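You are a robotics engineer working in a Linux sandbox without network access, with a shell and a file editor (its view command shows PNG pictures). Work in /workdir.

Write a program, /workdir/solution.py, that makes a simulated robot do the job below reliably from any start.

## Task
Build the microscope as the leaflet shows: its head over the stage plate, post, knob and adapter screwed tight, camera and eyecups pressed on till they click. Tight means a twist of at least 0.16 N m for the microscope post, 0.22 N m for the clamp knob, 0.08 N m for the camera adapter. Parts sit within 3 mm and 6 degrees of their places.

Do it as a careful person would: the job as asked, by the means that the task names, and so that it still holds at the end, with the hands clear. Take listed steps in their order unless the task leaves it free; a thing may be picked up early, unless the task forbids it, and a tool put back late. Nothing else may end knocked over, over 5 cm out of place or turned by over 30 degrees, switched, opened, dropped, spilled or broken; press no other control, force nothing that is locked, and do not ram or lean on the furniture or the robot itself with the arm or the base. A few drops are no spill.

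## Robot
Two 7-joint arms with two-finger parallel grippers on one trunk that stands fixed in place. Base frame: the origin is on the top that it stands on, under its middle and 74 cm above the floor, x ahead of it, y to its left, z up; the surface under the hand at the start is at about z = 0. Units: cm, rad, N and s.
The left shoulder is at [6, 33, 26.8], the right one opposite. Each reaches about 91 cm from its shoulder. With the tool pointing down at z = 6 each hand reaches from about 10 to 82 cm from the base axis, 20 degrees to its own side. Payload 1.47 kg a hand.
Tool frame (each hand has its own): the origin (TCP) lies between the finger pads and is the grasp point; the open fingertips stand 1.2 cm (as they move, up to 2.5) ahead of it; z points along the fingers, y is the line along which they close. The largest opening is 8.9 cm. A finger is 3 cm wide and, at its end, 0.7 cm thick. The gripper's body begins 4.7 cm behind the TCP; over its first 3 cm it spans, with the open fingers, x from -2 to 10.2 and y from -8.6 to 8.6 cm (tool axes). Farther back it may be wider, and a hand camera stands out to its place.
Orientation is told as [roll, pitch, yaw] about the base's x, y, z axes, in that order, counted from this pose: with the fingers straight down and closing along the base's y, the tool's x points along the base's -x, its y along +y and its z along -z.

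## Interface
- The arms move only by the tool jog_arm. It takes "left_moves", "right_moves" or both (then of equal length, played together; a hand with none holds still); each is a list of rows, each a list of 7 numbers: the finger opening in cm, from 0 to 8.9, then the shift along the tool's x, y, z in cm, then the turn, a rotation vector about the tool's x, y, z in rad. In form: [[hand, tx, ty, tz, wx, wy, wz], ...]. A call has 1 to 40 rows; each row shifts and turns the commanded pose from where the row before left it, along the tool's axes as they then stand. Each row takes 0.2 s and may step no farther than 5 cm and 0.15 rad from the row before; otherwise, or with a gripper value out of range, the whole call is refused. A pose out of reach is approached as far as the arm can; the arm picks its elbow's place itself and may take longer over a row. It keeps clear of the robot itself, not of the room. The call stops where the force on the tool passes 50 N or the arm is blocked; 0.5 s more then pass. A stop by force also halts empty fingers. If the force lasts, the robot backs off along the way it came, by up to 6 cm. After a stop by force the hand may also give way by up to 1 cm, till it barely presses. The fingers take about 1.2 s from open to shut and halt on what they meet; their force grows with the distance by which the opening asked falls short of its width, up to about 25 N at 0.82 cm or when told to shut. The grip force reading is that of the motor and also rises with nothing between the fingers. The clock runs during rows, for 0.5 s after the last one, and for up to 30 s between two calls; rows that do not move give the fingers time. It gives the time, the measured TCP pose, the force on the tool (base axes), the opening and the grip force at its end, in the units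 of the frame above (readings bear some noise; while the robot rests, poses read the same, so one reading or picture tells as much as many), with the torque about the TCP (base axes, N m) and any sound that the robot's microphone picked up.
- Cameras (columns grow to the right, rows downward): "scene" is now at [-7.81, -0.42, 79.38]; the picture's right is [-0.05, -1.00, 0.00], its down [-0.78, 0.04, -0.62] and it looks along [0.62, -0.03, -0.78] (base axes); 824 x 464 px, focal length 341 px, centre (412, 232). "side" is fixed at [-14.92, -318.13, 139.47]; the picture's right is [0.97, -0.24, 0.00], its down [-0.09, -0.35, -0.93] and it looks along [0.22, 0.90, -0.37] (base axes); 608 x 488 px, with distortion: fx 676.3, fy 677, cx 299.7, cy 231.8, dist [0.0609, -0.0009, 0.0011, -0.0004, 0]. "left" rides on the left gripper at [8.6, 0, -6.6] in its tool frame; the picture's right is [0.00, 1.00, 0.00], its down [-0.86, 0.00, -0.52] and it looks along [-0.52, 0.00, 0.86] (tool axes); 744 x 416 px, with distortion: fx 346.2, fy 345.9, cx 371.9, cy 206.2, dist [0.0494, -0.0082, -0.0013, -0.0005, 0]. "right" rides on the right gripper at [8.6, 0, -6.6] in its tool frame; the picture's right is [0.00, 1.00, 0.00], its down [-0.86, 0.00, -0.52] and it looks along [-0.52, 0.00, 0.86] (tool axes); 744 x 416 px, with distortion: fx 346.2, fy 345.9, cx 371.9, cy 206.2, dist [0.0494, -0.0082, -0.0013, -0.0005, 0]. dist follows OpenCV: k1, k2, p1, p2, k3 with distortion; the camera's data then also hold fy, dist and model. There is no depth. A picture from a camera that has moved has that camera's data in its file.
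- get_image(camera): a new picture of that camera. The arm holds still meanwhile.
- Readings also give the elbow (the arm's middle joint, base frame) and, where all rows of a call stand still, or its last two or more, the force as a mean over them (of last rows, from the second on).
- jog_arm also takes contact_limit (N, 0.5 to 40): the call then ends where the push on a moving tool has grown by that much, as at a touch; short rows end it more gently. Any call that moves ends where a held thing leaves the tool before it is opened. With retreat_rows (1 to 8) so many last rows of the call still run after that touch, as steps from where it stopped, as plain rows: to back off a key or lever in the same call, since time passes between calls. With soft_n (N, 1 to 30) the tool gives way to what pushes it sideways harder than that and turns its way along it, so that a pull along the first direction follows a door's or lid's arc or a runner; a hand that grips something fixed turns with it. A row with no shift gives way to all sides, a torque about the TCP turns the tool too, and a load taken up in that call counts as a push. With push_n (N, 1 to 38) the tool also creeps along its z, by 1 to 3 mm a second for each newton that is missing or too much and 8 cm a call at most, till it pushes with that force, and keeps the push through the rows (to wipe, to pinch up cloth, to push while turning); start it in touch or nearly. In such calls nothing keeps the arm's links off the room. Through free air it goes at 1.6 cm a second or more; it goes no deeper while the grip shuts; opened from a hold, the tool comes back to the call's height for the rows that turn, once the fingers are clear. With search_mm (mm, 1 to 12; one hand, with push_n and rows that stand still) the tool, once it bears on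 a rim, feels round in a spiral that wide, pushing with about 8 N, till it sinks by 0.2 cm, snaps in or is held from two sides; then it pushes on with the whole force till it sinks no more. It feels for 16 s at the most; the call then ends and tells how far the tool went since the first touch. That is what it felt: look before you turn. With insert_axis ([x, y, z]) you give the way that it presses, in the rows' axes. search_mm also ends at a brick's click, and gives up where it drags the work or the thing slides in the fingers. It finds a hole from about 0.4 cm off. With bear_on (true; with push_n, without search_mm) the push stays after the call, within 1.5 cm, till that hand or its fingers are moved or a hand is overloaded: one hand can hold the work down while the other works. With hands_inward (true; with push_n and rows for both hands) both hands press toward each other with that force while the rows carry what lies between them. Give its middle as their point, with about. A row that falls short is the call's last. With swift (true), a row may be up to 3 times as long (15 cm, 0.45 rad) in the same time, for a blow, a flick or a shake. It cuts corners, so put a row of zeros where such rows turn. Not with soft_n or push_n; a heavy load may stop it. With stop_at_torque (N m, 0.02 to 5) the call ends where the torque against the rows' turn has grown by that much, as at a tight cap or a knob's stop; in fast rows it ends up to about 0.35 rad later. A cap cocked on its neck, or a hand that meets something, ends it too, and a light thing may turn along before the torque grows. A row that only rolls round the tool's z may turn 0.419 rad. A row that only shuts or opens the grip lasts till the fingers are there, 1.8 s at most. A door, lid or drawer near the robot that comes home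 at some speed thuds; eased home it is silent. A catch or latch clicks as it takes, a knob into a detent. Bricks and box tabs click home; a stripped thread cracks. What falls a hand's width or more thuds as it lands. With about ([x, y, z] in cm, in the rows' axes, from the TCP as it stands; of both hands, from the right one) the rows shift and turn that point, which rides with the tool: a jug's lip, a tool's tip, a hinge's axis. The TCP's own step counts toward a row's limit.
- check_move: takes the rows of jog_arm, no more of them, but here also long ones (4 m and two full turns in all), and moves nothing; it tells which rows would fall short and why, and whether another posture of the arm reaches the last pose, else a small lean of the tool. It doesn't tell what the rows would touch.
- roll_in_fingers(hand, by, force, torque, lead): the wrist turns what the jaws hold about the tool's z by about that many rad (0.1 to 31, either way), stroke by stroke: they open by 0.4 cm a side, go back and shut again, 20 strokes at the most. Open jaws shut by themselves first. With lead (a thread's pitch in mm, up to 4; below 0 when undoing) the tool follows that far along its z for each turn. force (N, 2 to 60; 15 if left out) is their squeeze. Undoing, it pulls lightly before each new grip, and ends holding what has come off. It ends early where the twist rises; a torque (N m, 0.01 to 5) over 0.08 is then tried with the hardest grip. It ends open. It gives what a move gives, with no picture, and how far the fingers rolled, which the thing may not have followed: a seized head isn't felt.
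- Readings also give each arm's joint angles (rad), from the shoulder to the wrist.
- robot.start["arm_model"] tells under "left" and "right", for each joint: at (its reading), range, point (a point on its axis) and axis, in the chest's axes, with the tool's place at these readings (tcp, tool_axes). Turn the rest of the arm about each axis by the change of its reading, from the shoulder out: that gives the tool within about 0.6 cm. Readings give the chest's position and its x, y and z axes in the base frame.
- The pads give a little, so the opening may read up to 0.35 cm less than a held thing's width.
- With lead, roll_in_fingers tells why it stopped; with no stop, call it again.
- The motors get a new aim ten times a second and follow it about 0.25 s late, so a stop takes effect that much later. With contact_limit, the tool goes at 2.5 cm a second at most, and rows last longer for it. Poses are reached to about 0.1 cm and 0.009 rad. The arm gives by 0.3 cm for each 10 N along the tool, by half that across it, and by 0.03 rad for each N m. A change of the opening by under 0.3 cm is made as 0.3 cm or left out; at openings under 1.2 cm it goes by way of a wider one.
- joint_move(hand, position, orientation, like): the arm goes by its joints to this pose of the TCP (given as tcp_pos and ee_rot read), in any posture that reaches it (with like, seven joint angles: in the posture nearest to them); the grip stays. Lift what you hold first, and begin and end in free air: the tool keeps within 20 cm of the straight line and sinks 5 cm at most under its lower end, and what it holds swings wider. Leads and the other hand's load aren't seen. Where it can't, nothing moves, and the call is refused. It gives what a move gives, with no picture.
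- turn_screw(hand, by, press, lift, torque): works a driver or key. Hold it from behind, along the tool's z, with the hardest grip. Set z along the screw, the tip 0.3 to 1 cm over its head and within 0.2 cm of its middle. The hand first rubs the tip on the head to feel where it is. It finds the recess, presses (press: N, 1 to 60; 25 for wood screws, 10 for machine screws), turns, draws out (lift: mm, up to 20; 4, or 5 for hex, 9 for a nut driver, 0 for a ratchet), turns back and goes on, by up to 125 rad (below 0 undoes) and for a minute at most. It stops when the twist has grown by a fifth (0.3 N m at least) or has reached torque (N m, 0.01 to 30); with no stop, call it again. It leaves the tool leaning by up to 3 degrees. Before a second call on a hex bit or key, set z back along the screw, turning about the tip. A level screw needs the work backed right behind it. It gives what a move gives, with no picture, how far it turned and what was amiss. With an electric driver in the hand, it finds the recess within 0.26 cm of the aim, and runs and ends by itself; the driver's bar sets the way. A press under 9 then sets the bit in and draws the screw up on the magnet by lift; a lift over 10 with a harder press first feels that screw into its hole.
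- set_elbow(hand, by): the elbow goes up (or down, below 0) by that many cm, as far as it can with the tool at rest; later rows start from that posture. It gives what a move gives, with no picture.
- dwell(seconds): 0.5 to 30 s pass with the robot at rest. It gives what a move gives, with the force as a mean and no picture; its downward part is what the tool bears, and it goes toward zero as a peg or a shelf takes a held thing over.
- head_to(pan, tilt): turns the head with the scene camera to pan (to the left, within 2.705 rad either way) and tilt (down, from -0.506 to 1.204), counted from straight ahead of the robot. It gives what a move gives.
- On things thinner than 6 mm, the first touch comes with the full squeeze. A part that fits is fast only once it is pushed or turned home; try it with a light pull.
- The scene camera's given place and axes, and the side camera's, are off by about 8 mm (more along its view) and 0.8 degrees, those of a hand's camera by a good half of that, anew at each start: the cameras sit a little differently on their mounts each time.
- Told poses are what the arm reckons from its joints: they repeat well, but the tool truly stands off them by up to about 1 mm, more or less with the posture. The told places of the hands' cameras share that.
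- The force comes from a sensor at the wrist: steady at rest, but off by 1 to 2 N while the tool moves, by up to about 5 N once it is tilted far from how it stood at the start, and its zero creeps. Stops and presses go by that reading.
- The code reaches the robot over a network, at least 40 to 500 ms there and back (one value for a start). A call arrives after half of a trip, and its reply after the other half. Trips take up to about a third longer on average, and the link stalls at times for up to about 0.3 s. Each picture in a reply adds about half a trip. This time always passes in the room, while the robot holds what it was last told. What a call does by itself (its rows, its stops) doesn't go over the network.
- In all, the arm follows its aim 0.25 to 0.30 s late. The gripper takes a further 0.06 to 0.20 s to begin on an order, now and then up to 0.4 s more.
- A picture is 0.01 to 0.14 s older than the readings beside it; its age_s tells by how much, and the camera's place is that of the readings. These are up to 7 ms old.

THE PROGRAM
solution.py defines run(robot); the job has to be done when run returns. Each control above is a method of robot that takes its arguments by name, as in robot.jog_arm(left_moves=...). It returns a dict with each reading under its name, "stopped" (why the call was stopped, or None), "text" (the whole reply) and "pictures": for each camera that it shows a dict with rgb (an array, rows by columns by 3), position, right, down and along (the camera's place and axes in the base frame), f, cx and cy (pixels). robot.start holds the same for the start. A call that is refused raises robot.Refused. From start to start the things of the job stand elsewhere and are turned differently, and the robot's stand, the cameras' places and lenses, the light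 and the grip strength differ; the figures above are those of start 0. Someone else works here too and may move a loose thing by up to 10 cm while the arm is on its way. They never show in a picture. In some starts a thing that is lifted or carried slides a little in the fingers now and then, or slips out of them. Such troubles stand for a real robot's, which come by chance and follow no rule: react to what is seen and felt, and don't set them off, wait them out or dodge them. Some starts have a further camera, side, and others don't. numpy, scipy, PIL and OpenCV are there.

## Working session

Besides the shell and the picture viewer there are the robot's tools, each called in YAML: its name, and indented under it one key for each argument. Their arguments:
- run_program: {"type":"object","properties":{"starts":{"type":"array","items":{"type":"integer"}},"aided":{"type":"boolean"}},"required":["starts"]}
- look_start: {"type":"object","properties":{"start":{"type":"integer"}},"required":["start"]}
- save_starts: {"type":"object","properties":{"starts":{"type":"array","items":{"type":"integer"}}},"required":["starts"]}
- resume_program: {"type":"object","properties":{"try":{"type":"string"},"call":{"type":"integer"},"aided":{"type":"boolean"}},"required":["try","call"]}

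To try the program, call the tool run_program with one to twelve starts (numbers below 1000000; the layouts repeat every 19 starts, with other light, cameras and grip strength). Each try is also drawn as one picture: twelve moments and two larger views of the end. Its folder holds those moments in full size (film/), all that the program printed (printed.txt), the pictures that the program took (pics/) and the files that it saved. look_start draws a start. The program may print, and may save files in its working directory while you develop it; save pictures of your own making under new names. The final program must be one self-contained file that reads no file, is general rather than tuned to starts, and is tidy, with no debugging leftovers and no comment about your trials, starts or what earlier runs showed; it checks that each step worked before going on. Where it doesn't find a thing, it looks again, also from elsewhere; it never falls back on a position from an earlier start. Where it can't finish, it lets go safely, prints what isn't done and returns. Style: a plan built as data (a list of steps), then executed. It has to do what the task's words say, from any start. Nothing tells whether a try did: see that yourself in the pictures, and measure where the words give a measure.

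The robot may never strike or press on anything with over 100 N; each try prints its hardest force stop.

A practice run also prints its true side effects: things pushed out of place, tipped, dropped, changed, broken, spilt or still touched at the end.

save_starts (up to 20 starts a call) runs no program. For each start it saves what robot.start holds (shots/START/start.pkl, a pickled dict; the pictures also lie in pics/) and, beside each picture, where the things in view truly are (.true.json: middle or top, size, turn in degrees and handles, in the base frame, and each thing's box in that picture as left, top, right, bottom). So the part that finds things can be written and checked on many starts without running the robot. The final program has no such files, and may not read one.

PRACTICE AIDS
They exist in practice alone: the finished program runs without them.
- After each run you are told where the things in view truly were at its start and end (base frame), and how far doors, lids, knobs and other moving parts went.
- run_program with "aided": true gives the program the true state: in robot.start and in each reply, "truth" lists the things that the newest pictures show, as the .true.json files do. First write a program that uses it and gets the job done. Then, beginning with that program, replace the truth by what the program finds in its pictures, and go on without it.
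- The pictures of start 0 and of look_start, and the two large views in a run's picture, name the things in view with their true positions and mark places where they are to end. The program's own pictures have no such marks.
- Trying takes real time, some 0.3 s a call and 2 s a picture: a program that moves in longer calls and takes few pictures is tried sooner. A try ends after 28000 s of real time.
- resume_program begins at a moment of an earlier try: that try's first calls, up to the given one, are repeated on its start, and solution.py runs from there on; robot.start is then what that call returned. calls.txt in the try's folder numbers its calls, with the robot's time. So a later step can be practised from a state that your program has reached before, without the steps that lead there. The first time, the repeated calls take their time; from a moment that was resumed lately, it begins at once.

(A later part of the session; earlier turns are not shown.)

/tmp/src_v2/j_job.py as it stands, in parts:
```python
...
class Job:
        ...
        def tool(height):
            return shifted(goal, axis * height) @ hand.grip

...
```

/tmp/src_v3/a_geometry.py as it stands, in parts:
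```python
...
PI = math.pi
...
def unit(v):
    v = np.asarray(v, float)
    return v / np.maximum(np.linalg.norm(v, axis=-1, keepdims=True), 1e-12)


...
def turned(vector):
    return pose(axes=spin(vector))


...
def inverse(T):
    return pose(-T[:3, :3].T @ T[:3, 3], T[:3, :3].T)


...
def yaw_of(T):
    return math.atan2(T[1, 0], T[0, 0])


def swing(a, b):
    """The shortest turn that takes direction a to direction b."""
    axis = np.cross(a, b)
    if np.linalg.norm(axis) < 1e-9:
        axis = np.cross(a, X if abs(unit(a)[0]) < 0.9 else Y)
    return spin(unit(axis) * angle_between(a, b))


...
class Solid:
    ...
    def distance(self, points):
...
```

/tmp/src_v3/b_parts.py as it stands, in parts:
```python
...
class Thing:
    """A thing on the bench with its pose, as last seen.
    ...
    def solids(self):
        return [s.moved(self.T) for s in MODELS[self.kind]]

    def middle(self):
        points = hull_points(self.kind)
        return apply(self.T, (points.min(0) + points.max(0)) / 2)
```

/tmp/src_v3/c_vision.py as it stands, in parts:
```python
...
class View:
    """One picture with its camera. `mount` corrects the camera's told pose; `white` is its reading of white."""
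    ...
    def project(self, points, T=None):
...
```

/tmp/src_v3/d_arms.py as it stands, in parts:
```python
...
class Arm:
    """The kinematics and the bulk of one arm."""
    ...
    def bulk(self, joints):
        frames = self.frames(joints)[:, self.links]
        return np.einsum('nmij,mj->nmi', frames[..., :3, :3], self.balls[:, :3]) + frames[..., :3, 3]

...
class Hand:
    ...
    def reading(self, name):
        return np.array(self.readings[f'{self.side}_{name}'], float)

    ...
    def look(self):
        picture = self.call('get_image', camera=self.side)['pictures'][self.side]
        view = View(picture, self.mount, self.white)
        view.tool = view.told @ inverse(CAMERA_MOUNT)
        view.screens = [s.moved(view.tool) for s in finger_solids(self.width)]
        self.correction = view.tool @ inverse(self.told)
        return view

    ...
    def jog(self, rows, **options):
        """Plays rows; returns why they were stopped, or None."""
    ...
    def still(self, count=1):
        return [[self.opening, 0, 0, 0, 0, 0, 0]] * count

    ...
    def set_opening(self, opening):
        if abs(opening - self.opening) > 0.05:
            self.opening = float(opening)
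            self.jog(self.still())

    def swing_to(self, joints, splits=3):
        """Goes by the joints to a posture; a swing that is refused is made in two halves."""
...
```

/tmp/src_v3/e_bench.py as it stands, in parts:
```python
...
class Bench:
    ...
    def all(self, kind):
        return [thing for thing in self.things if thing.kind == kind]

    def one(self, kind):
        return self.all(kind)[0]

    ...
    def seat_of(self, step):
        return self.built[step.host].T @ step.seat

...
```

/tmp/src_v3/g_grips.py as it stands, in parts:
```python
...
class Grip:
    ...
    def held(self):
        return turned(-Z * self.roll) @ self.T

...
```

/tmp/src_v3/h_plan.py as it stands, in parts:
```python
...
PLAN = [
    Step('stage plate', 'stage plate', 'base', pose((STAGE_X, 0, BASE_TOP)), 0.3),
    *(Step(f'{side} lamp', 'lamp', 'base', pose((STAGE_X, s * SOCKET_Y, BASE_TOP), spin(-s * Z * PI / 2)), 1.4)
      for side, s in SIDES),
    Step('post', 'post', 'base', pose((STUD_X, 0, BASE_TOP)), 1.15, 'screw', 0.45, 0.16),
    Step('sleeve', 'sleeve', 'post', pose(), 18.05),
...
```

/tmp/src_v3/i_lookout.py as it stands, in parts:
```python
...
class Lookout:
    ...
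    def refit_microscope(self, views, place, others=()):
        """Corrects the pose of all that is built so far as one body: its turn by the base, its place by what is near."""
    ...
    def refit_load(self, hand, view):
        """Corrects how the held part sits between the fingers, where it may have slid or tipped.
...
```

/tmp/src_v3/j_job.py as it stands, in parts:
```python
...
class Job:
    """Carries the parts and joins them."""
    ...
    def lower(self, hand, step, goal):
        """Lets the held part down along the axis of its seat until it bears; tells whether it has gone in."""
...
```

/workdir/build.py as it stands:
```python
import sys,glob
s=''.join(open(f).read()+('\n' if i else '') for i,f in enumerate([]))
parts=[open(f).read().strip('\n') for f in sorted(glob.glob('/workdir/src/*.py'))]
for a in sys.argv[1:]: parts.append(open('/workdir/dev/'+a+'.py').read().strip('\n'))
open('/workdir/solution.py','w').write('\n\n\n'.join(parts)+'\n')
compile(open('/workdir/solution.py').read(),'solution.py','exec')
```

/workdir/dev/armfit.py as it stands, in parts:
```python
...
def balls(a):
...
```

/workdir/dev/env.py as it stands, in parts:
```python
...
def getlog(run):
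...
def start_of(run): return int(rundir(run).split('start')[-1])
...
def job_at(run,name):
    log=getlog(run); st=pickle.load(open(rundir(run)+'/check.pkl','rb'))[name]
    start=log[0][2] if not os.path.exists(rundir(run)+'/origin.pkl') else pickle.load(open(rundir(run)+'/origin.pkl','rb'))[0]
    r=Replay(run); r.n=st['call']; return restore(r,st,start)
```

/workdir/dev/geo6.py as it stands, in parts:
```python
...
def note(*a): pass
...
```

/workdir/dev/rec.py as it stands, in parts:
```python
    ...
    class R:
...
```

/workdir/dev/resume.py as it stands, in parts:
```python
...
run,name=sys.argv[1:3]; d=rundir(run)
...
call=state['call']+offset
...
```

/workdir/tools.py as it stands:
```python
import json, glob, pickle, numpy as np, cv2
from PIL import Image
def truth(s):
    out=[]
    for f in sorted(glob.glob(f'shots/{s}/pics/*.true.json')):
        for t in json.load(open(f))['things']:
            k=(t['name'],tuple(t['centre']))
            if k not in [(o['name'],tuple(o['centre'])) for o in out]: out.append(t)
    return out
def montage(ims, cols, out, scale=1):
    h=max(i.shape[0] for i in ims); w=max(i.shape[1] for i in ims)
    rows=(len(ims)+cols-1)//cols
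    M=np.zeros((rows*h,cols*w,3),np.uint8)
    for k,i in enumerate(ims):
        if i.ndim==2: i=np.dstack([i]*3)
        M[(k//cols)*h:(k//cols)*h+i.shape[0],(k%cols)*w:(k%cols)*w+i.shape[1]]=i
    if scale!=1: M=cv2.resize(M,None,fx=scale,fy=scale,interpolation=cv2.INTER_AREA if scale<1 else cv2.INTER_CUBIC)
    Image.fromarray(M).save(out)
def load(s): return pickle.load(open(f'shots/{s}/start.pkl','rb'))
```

View /workdir/pics/m1.png

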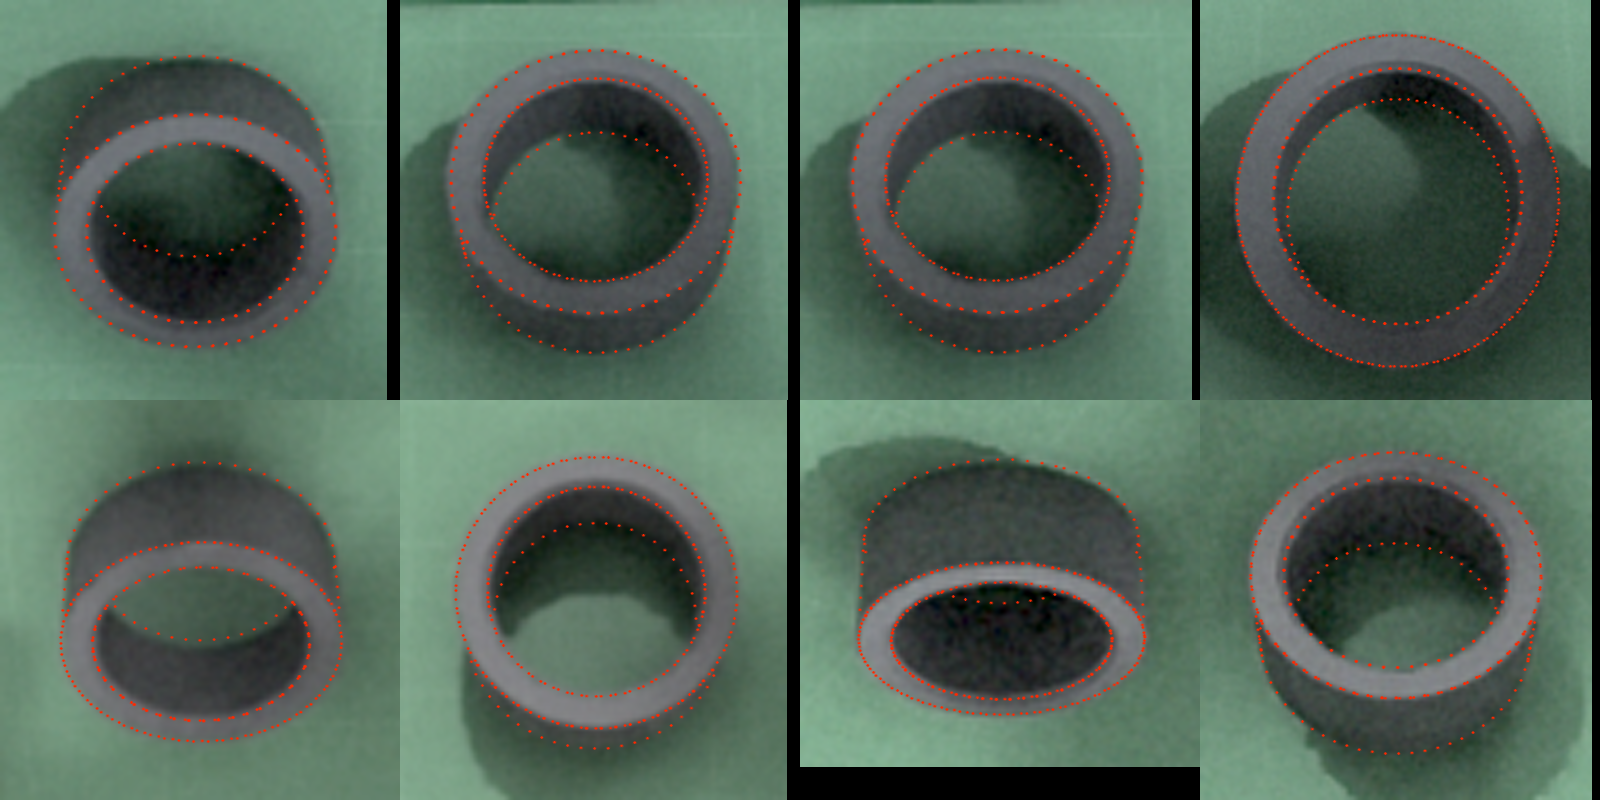

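```bash
cd /workdir
cat > dev/x4.py <<'E'
def go(job,name):
    b=job.bench; step=[s for s in PLAN if s.name==name[:-6]][0]
    hand=[h for h in job.hands if h.load][0]; thing=hand.load
    view=hand.look(); job.lookout.refit_load(hand,view)
    seat=b.seat_of(step); held=view.tool@inverse(hand.grip)
    job.lookout.refit_microscope([view],held[:3,3],Thing(thing.kind,held).solids())
    seat=b.seat_of(step); goal=seat@turned(Z*yaw_of(inverse(seat)@held))
    job.lower(hand,step,goal); hand.load=None
    r=hand.call('roll_in_fingers',hand=hand.side,by=31,force=25,torque=1.4*step.torque,lead=1.25); note(r['text'][-700:])
    hand.opening=hand.width; hand.jog(hand.still(3)); note('open',hand.reading('wrist_torque')*100)
    hand.set_opening(0); hand.jog(hand.still(3)); note('shut',hand.reading('wrist_torque')*100,hand.reading('wrist_force'))
    for sign in (1,)*6+(-1,)*12:
        hand.jog([[0,0,0,0,0,0,sign*0.012]]+hand.still(2)); note(sign,hand.reading('wrist_torque')*100,yaw_of(hand.told)*57.3)
E
python3 dev/resume.py 21_41 'camera adapter hover' x4
```

```text
021_start41 call 350 refused before 0 t 928.1
```

resume_program:
  try: "021_start41"
  call: 350

```text
start 41: the program ran to its end; ended at 1017 s after 26 calls; force stops 0; side effects: ms adapter is still touched; picture: runs/023_start41/film.png
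truly, at the start (base frame, cm): stage plate middle [29.9, 30.9, 0.4], turned 142.0 degrees; spot lamp middle [54.2, -29.8, 1.6], turned 82.0 degrees; spot lamp middle [70.1, -20.8, 0.8], turned 1.0 degrees; spacer sleeve middle [61.2, -14.5, 6.2], turned 48.0 degrees; focus arm middle [45.9, -13.5, 3.7], turned 90.0 degrees; microscope head middle [41.7, -26.6, 6.6], turned 4.0 degrees; eyepiece middle [41.5, 21.5, 3.2], turned 90.0 degrees; eyepiece middle [48.0, 21.5, 3.2], turned 90.0 degrees; microscope post middle [51.3, 15.1, 2.4], turned 90.0 degrees; clamp knob middle [70.4, 19.9, 1.0], turned 26.0 degrees; eyecup middle [53.3, 21.5, 1.5], turned 86.0 degrees; eyecup middle [61.5, 21.5, 1.5], turned 90.0 degrees; camera adapter middle [47.0, 38.3, 1.9], turned -86.0 degrees; microscope camera middle [70.3, -2.3, 1.9], turned -92.0 degrees; microscope leaflet middle [21.1, -6.8, 13.3], turned 88.0 degrees; microscope base middle [51.5, 2.0, 2.2], turned 90.0 degrees
truly, at the end (base frame, cm): stage plate middle [52.1, 2.1, 2.7], turned -139.0 degrees; spot lamp middle [52.1, -3.0, 6.1], turned 90.0 degrees; spot lamp middle [52.1, 6.9, 6.1], turned -90.0 degrees; spacer sleeve middle [43.8, 2.0, 7.8], turned 78.0 degrees; focus arm middle [48.6, 1.8, 16.3], turned 88.0 degrees; microscope head middle [54.3, 1.7, 17.0], turned 90.0 degrees; eyepiece middle [41.5, 21.5, 3.2], turned 90.0 degrees; eyepiece middle [48.0, 21.5, 3.2], turned 90.0 degrees; clamp knob middle [43.7, 2.0, 20.2], turned -31.0 degrees; eyecup middle [53.3, 21.5, 1.5], turned 86.0 degrees; eyecup middle [61.5, 21.5, 1.5], turned 90.0 degrees; camera adapter middle [52.1, 1.7, 21.8], turned -71.0 degrees; microscope camera middle [70.3, -2.3, 1.9], turned -92.0 degrees; microscope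 base middle [51.5, 2.0, 2.2], turned 90.0 degrees; work tray middle [51.5, 2.0, 1.1], turned 90.0 degrees; microscope leaflet middle [21.5, -7.0, 13.3], turned 89.0 degrees
cpu 1
```

```bash
cd /workdir; cut -c1-900 runs/023*/notes.txt | tail -23
```

```text
[2] above  [ 0.01 -0.03  1.2 ] [-1.3  0.4 -0.4] 3.36 
[4] press  [0.03 0.   0.22] [-2.4  1.   2.7] 3.36 
[5]  / left_gripper_force: 0.0 / left_joint angles: [0.255, 0.302, 0.394, 1.674, -0.127, 1.178, -1.602] / left_elbow: [18.38, 27.68, 53.3] / right_tcp_pos: [33.03, -50.03, 41.97] / right_ee_rot: [-0.002, 0.003, 2.358] / right_wrist_force: [-0.2, -0.1, 0.2] / right_mean force: [-0.09, 0.0, 0.25] / right_wrist_torque: [0.02, -0.04, -0.01] / right_grip_width: 4.67 / right_gripper_force: 0.0 / right_joint angles: [-0.536, -0.483, -0.019, 1.944, -0.007, 1.676, 0.232] / right_elbow: [-1.8, -28.5, 55.2] / chest position: [0.01, -0.01, 26.79] / chest axes: [[1.0, 0.0, 0.0], [0.0, 1.0, 0.0], [0.0, 0.0, 1.0]] / head pan, tilt: [0.159, 0.949] / fingers rolled: 12.165 / strokes: 6 / stopped: the twist at the wrist rose to the torque asked for
[6] open [-10. -22.  -1.]
[8] shut [ -4. -15.   3.] [-1.4  0.4 -0.1]
[9] 1 [-11. -17.   5.] -131.31
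[10] 1 [ -5. -14.   3.] -132.00
[11] 1 [-14.   0.  17.] -132.74
[12] 1 [ 2. -9. 31.] -133.08
[13] 1 [-5.  2. 39.] -133.54
[14] 1 [-9.  1. 42.] -134.40
[15] -1 [-11.  -1.   8.] -134.35
[16] -1 [ -7. -13.  -8.] -133.94
[17] -1 [ 13. -20. -11.] -133.31
[18] -1 [ -6. -23.  -8.] -132.51
[19] -1 [ -4. -17.  -9.] -132.00
[20] -1 [ 8.  2. -7.] -131.08
[21] -1 [ -6. -14.  -7.] -130.68
[22] -1 [ -6. -18. -11.] -129.70
[23] -1 [  4. -14.  -9.] -129.30
[24] -1 [ 15. -15. -10.] -128.21
[25] -1 [ -1. -19. -10.] -127.93
[26] -1 [ 15. -13. -11.] -127.01
```

```bash
cd /workdir
cat > dev/t17.py <<'E'
# least clearance of the real (logged) arm postures to the leaflet and the room
from env import *
for run in sys.argv[1:]:
    job=job_at(run,'stage plate'); b=job.bench; log=getlog(run); leaf=b.one('leaflet'); print(run,'leaflet',leaf.middle(),yaw_of(leaf.T)*57.3,[ (t['centre'],t['yaw']) for t in truth(start_of(run)%19) if 'leaflet' in t['name']])
    for h in b.hands:
        idx=[i for i,(n,a,r) in enumerate(log) if isinstance(r,dict) and f'{h.side}_joint angles' in r]
        Q=np.array([log[i][2][f'{h.side}_joint angles'] for i in idx])
        Qi=np.vstack([Q[:-1]+s*(Q[1:]-Q[:-1]) for s in (0.25,0.5,0.75,1)]); ii=np.tile(idx[1:],4)
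        B=h.arm.bulk(Qi); m=h.arm.links>0
        for nm,S in (('leaflet',leaf.solids()),('room',b.room[1:])):
            d=np.min([s.distance(B[:,m])-h.arm.balls[m,3] for s in S],0); dm=d.min(1); o=np.argsort(dm); seen=[]
            for k in o:
                if dm[k]<1.0 and all(abs(ii[k]-j)>12 for j in seen) and len(seen)<4:
                    seen.append(ii[k]); print('  ',h.side,nm,'call',ii[k],log[ii[k]][0],'%.2f'%dm[k],'link',h.arm.links[m][d[k].argmin()],B[k,m][d[k].argmin()],Qi[k])
            print('  ',h.side,nm,'least %.2f'%dm.min())
E
python3 dev/t17.py 21_41 21_40 21_39
```

```text
21_41 leaflet [23.7  -6.96 13.2 ] -2.1636394388674307 [([21.1, -6.8, 13.3], 88.0)]
   left leaflet least 6.61
   left room least 1.35
   right leaflet least 1.02
   right room least 3.77
21_40 leaflet [23.86 -2.17 13.2 ] -4.242852871274815 []
   left leaflet least 4.87
   left room least 4.91
   right leaflet least 4.29
   right room least 7.56
21_39 leaflet [24.12  2.26 13.2 ] 6.423348516982027 []
   left leaflet least 1.00
   left room least 6.16
   right leaflet least 4.55
   right room least 3.86
```

```bash
cd /workdir; sed -i 's/dm\[k\]<1.0/dm[k]<2.2/' dev/t17.py; python3 dev/t17.py 21_41; python3 - <<'E'
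import glob,numpy as np,cv2
from PIL import Image
fs=sorted(glob.glob('/workdir/runs/021_start41/film/*.png')); ims=[np.array(Image.open(f).convert('RGB')) for f in fs]; print(ims[0].shape)
H,W=ims[0].shape[:2]
out=[]
for f,im in zip(fs,ims):
    c=im[int(H*.50):int(H*.85),int(W*.33):int(W*.68)].copy(); c=cv2.resize(c,None,fx=2,fy=2,interpolation=cv2.INTER_CUBIC); cv2.putText(c,f.split('/')[-1],(4,20),0,0.6,(255,0,0),2); out.append(c)
Image.fromarray(np.vstack([np.hstack(out[k:k+4]) for k in (0,4,8)])).save('/workdir/pics/m1.png')
E
```

```text
21_41 leaflet [23.7  -6.96 13.2 ] -2.1636394388674307 [([21.1, -6.8, 13.3], 88.0)]
   left leaflet least 6.61
   left room call 1 joint_move 1.35 link 2 [-2.68 53.05 47.86] [ 0.8  -0.84 -0.47  2.24 -0.36  1.66 -2.5 ]
   left room least 1.35
   right leaflet call 53 jog_arm 1.02 link 1 [ 11.8  -31.47  29.51] [1.16 0.94 0.02 1.24 0.18 0.91 1.84]
   right leaflet call 37 joint_move 2.09 link 1 [ 11.42 -32.11  30.42] [ 1.19  0.67  0.    1.44  0.11  0.83 -0.44]
   right leaflet call 373 jog_arm 2.18 link 1 [ 13.91 -32.14  32.28] [ 0.41  0.95  0.02  1.25  0.15  0.76 -0.73]
   right leaflet least 1.02
   right room least 3.77
(400, 640, 3)
```

View /workdir/pics/m1.png

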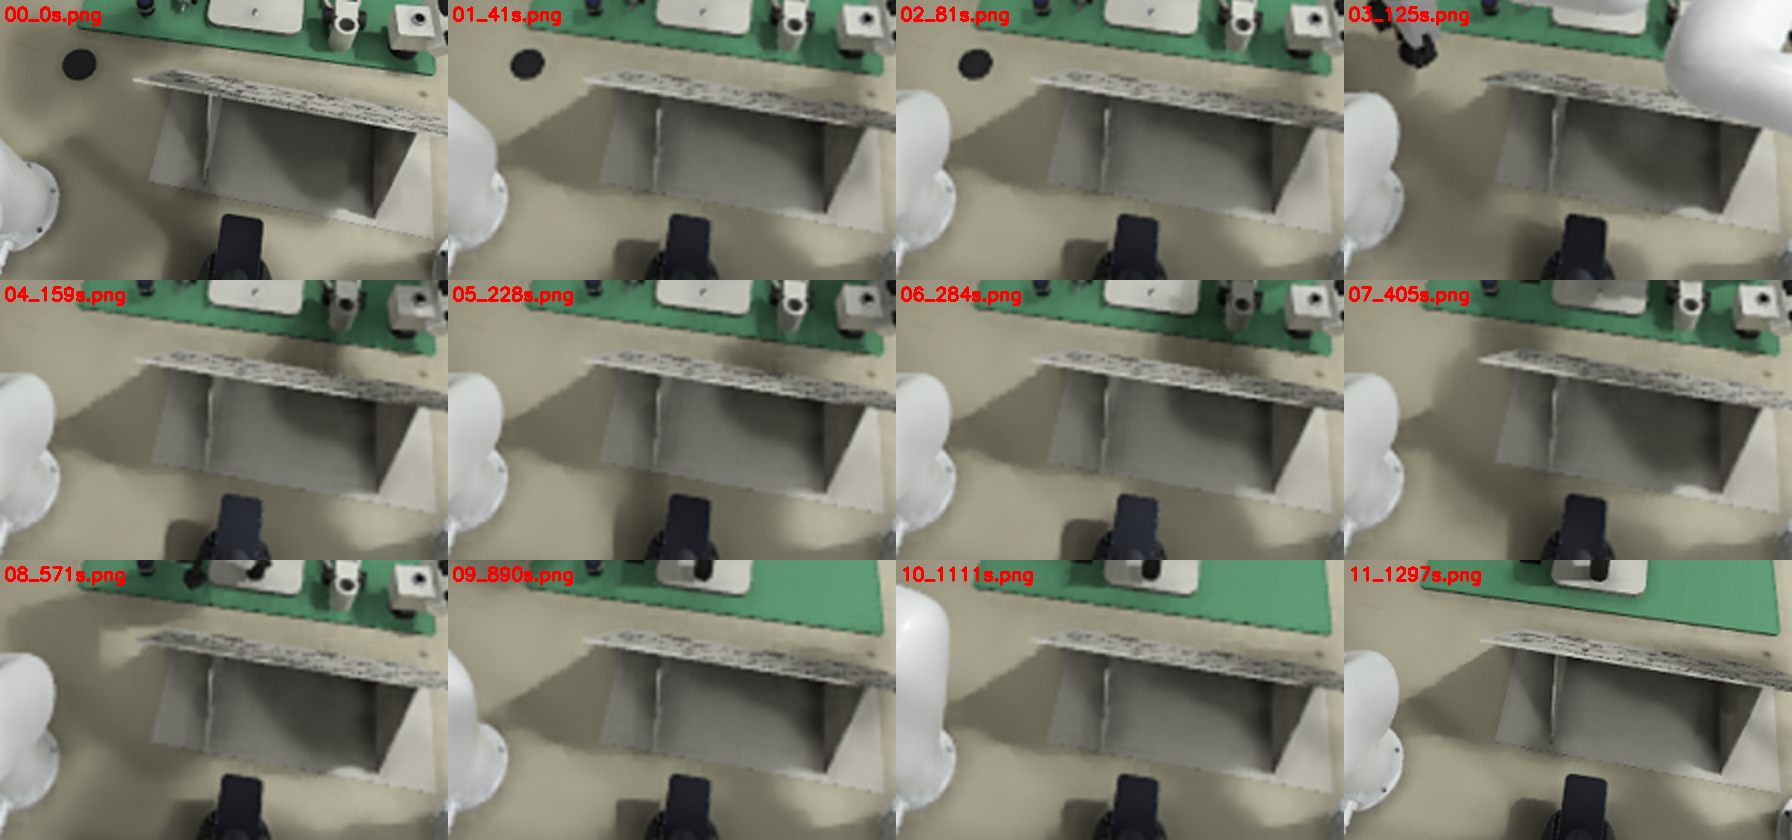

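```bash
cd /workdir; cat > dev/main_arm.py <<'E'
def run(robot):
    job=Job(robot); L,R=job.hands
    R.call('head_to',pan=-0.85,tilt=0.85)
    for q in ([0.3,-0.3,0,1.5,0,1.5,0],[-0.5,0.0,0,1.3,0,1.3,0],[-0.5,0.6,0,0.9,0,1.3,0],[0.1,0.6,0,0.9,0,1.3,0],[0.6,0.6,0,0.9,0,1.3,0],[1.0,0.6,0,0.9,0,1.3,0]):
        R.swing_to(np.array(q,float)); R.call('get_image',camera='scene')
    R.swing_to(np.array([0.3,0.3,0,1.0,0,1.3,0.])); R.swing_to(np.array([-0.3,0.3,0,1.0,0,1.3,0.]))
    R.call('head_to',pan=0.85,tilt=0.85)
    for q in ([0.1,0.6,0,0.9,0,1.3,0],[-0.5,0.6,0,0.9,0,1.3,0],[-1.0,0.6,0,0.9,0,1.3,0]):
        L.swing_to(np.array(q,float)); L.call('get_image',camera='scene')
E
python3 build.py main_arm rec
```

```text
(no output)
```

run_program:
  starts: [40]

```text
start 40: the program ran to its end; ended at 25 s after 19 calls; force stops 1, the hardest at 50 N; side effects: none; picture: runs/024_start40/film.png
truly, at the start (base frame, cm): stage plate middle [63.6, 40.8, 0.4], turned -37.0 degrees; spot lamp middle [68.2, -22.1, 0.8], turned 145.0 degrees; spot lamp middle [66.4, -12.6, 1.4], turned 153.0 degrees; spacer sleeve middle [61.5, -13.5, 6.2], turned 90.0 degrees; focus arm middle [45.9, -13.5, 3.7], turned 90.0 degrees; microscope head middle [44.0, -25.3, 6.6], turned -17.0 degrees; eyepiece middle [41.5, 21.5, 3.2], turned 90.0 degrees; eyepiece middle [48.0, 21.5, 3.2], turned 90.0 degrees; microscope post middle [51.3, 15.1, 2.4], turned 90.0 degrees; clamp knob middle [42.2, 37.4, 1.0], turned -158.0 degrees; eyecup middle [54.7, 21.5, 1.5], turned 90.0 degrees; eyecup middle [62.5, 21.0, 1.5], turned 121.0 degrees; camera adapter middle [59.6, 28.2, 2.6], turned 66.0 degrees; microscope camera middle [43.3, 27.9, 2.6], turned -70.0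 degrees; microscope base middle [51.5, 2.0, 2.2], turned 90.0 degrees; work tray middle [51.5, 2.0, 1.1], turned 90.0 degrees
truly, at the end (base frame, cm): stage plate middle [63.6, 40.8, 0.4], turned -37.0 degrees; spot lamp middle [68.2, -22.1, 0.8], turned 145.0 degrees; spot lamp middle [66.4, -12.6, 1.4], turned 153.0 degrees; spacer sleeve middle [61.5, -13.5, 6.2], turned 90.0 degrees; focus arm middle [45.9, -13.5, 3.7], turned 90.0 degrees; microscope head middle [44.0, -25.3, 6.6], turned -17.0 degrees; eyepiece middle [41.5, 21.5, 3.2], turned 90.0 degrees; eyepiece middle [48.0, 21.5, 3.2], turned 90.0 degrees; microscope post middle [51.3, 15.1, 2.4], turned 90.0 degrees; clamp knob middle [42.2, 37.4, 1.0], turned -158.0 degrees; eyecup middle [54.7, 21.5, 1.5], turned 90.0 degrees; eyecup middle [62.5, 21.0, 1.5], turned 121.0 degrees; camera adapter middle [59.6, 28.2, 2.6], turned 66.0 degrees; microscope camera middle [43.3, 27.9, 2.6], turned -70.0 degrees
ts limit at 50 N (the readings are from after the stop); the commanded pose is now the measured one

cpu 0
```

```bash
cd /workdir; cat > dev/v9.py <<'E'
from env import *
log=getlog('24'); start=log[0][2]; ims=[]; rd=dict(start)
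for i,(n,a,r) in enumerate(log):
    if isinstance(r,dict): rd.update(r)
    if n!='get_image': continue
    v=View(r['pictures']['scene']); k=2; side='right' if rd['head pan, tilt'][0]<0 else 'left'
    arm=Arm(start,side); B=arm.bulk(np.array(rd[side+'_joint angles']))[0]
    im=cv2.resize(v.raw,None,fx=k,fy=k,interpolation=cv2.INTER_CUBIC); mask=np.zeros(im.shape[:2],np.uint8)
    for p,rad,l in zip(B,arm.balls[:,3],arm.links):
        s=unit(p-v.eye); R=swing(Z,s); ring=p+rad*np.c_[np.cos(np.arange(40)*PI/20),np.sin(np.arange(40)*PI/20),np.zeros(40)]@R.T
        cv2.fillPoly(mask,[np.round(v.project(ring)*k).astype(np.int32)],255)
    cv2.drawContours(im,cv2.findContours(mask,cv2.RETR_LIST,cv2.CHAIN_APPROX_NONE)[0],-1,(255,0,0),1)
    c=(v.project(B[8:20].mean(0))*k).astype(int); c=np.clip(c,(290,230),(im.shape[1]-290,im.shape[0]-230))
    ims.append(im[c[1]-230:c[1]+230,c[0]-290:c[0]+290])
montage(ims,3,'pics/m1.png')
E
python3 dev/v9.py; cat runs/024*/notes.txt | tail -3
```

```text
[19] STOP joint_move stopped (left hand): the force on the tool passed its limit at 50 N (the readings are from after the stop); the commanded pose is now the measured one
[19] Traceback (most recent call last): /   File "solution.py", line 1999, in run /     try: _run(r) /          ~~~~^^^ /   File "solution.py", line 1951, in run /     L.swing_to(np.array(q,float)); L.call('get_image',camera='scene') /     ~~~~~~~~~~^^^^^^^^^^^^^^^^^^^ /   File "solution.py", line 814, in swing_to /     raise Trouble(stopped) / <run_path>.Trouble: stopped (left hand): the force on the tool passed its limit at 50 N (the readings are from after the stop); the commanded pose is now the measured one / 
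```

View /workdir/pics/m1.png

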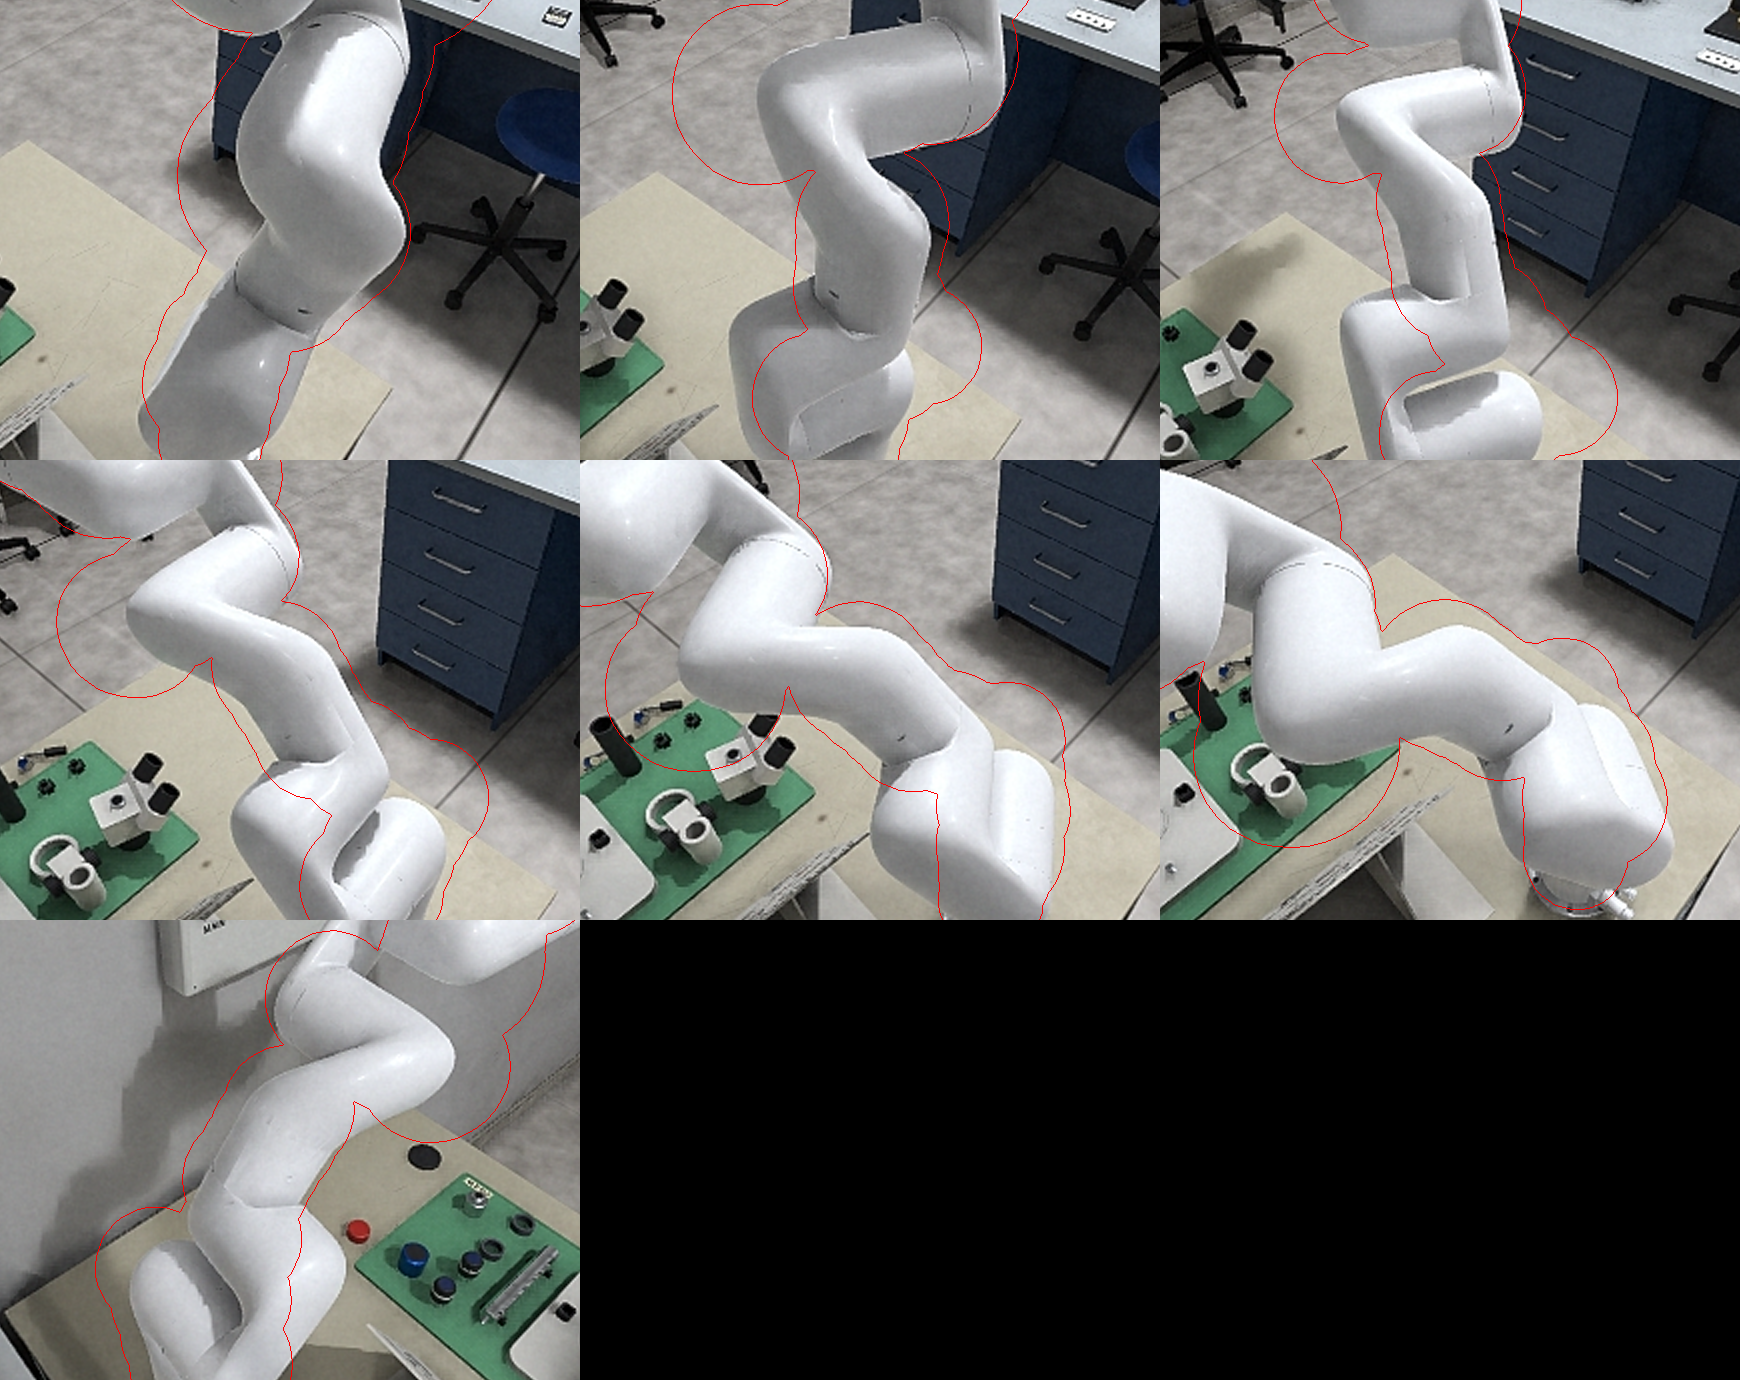

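```bash
cd /workdir && wc -l src/*.py && ls dev
```

```text
  207 src/a_geometry.py
   75 src/b_parts.py
  275 src/c_vision.py
  256 src/d_arms.py
  175 src/e_bench.py
  133 src/f_survey.py
  251 src/g_grips.py
   35 src/h_plan.py
  230 src/i_lookout.py
  294 src/j_job.py
 1931 total
armfit.py
ba.py
cam0.py
crops.py
ed.py
env.py
geo.py
geo1.py
geo2.py
geo3.py
geo4.py
geo5.py
geo6.py
kin0.py
lib0.py
main_arm.py
main_resume.py
main_survey.py
mock.py
mounts0.pkl
n.py
pics.py
rec.py
resume.py
show.py
t1.py
t10.py
t11.py
t12.py
t13.py
t14.py
t15.py
t16.py
t17.py
t2.py
t3.py
t4.py
t5.py
t6.py
t7.py
t8.py
t9.py
v1.py
v2.py
v3.py
v4.py
v5.py
v6.py
v7.py
v8.py
v9.py
world0.pkl
world1.pkl
world10.pkl
world11.pkl
world13.pkl
world14.pkl
world15.pkl
world16.pkl
world17.pkl
world18.pkl
world2.pkl
world3.pkl
world4.pkl
world5.pkl
world6.pkl
world7.pkl
world8.pkl
world9.pkl
x1.py
x2.py
x3.py
x4.py
```

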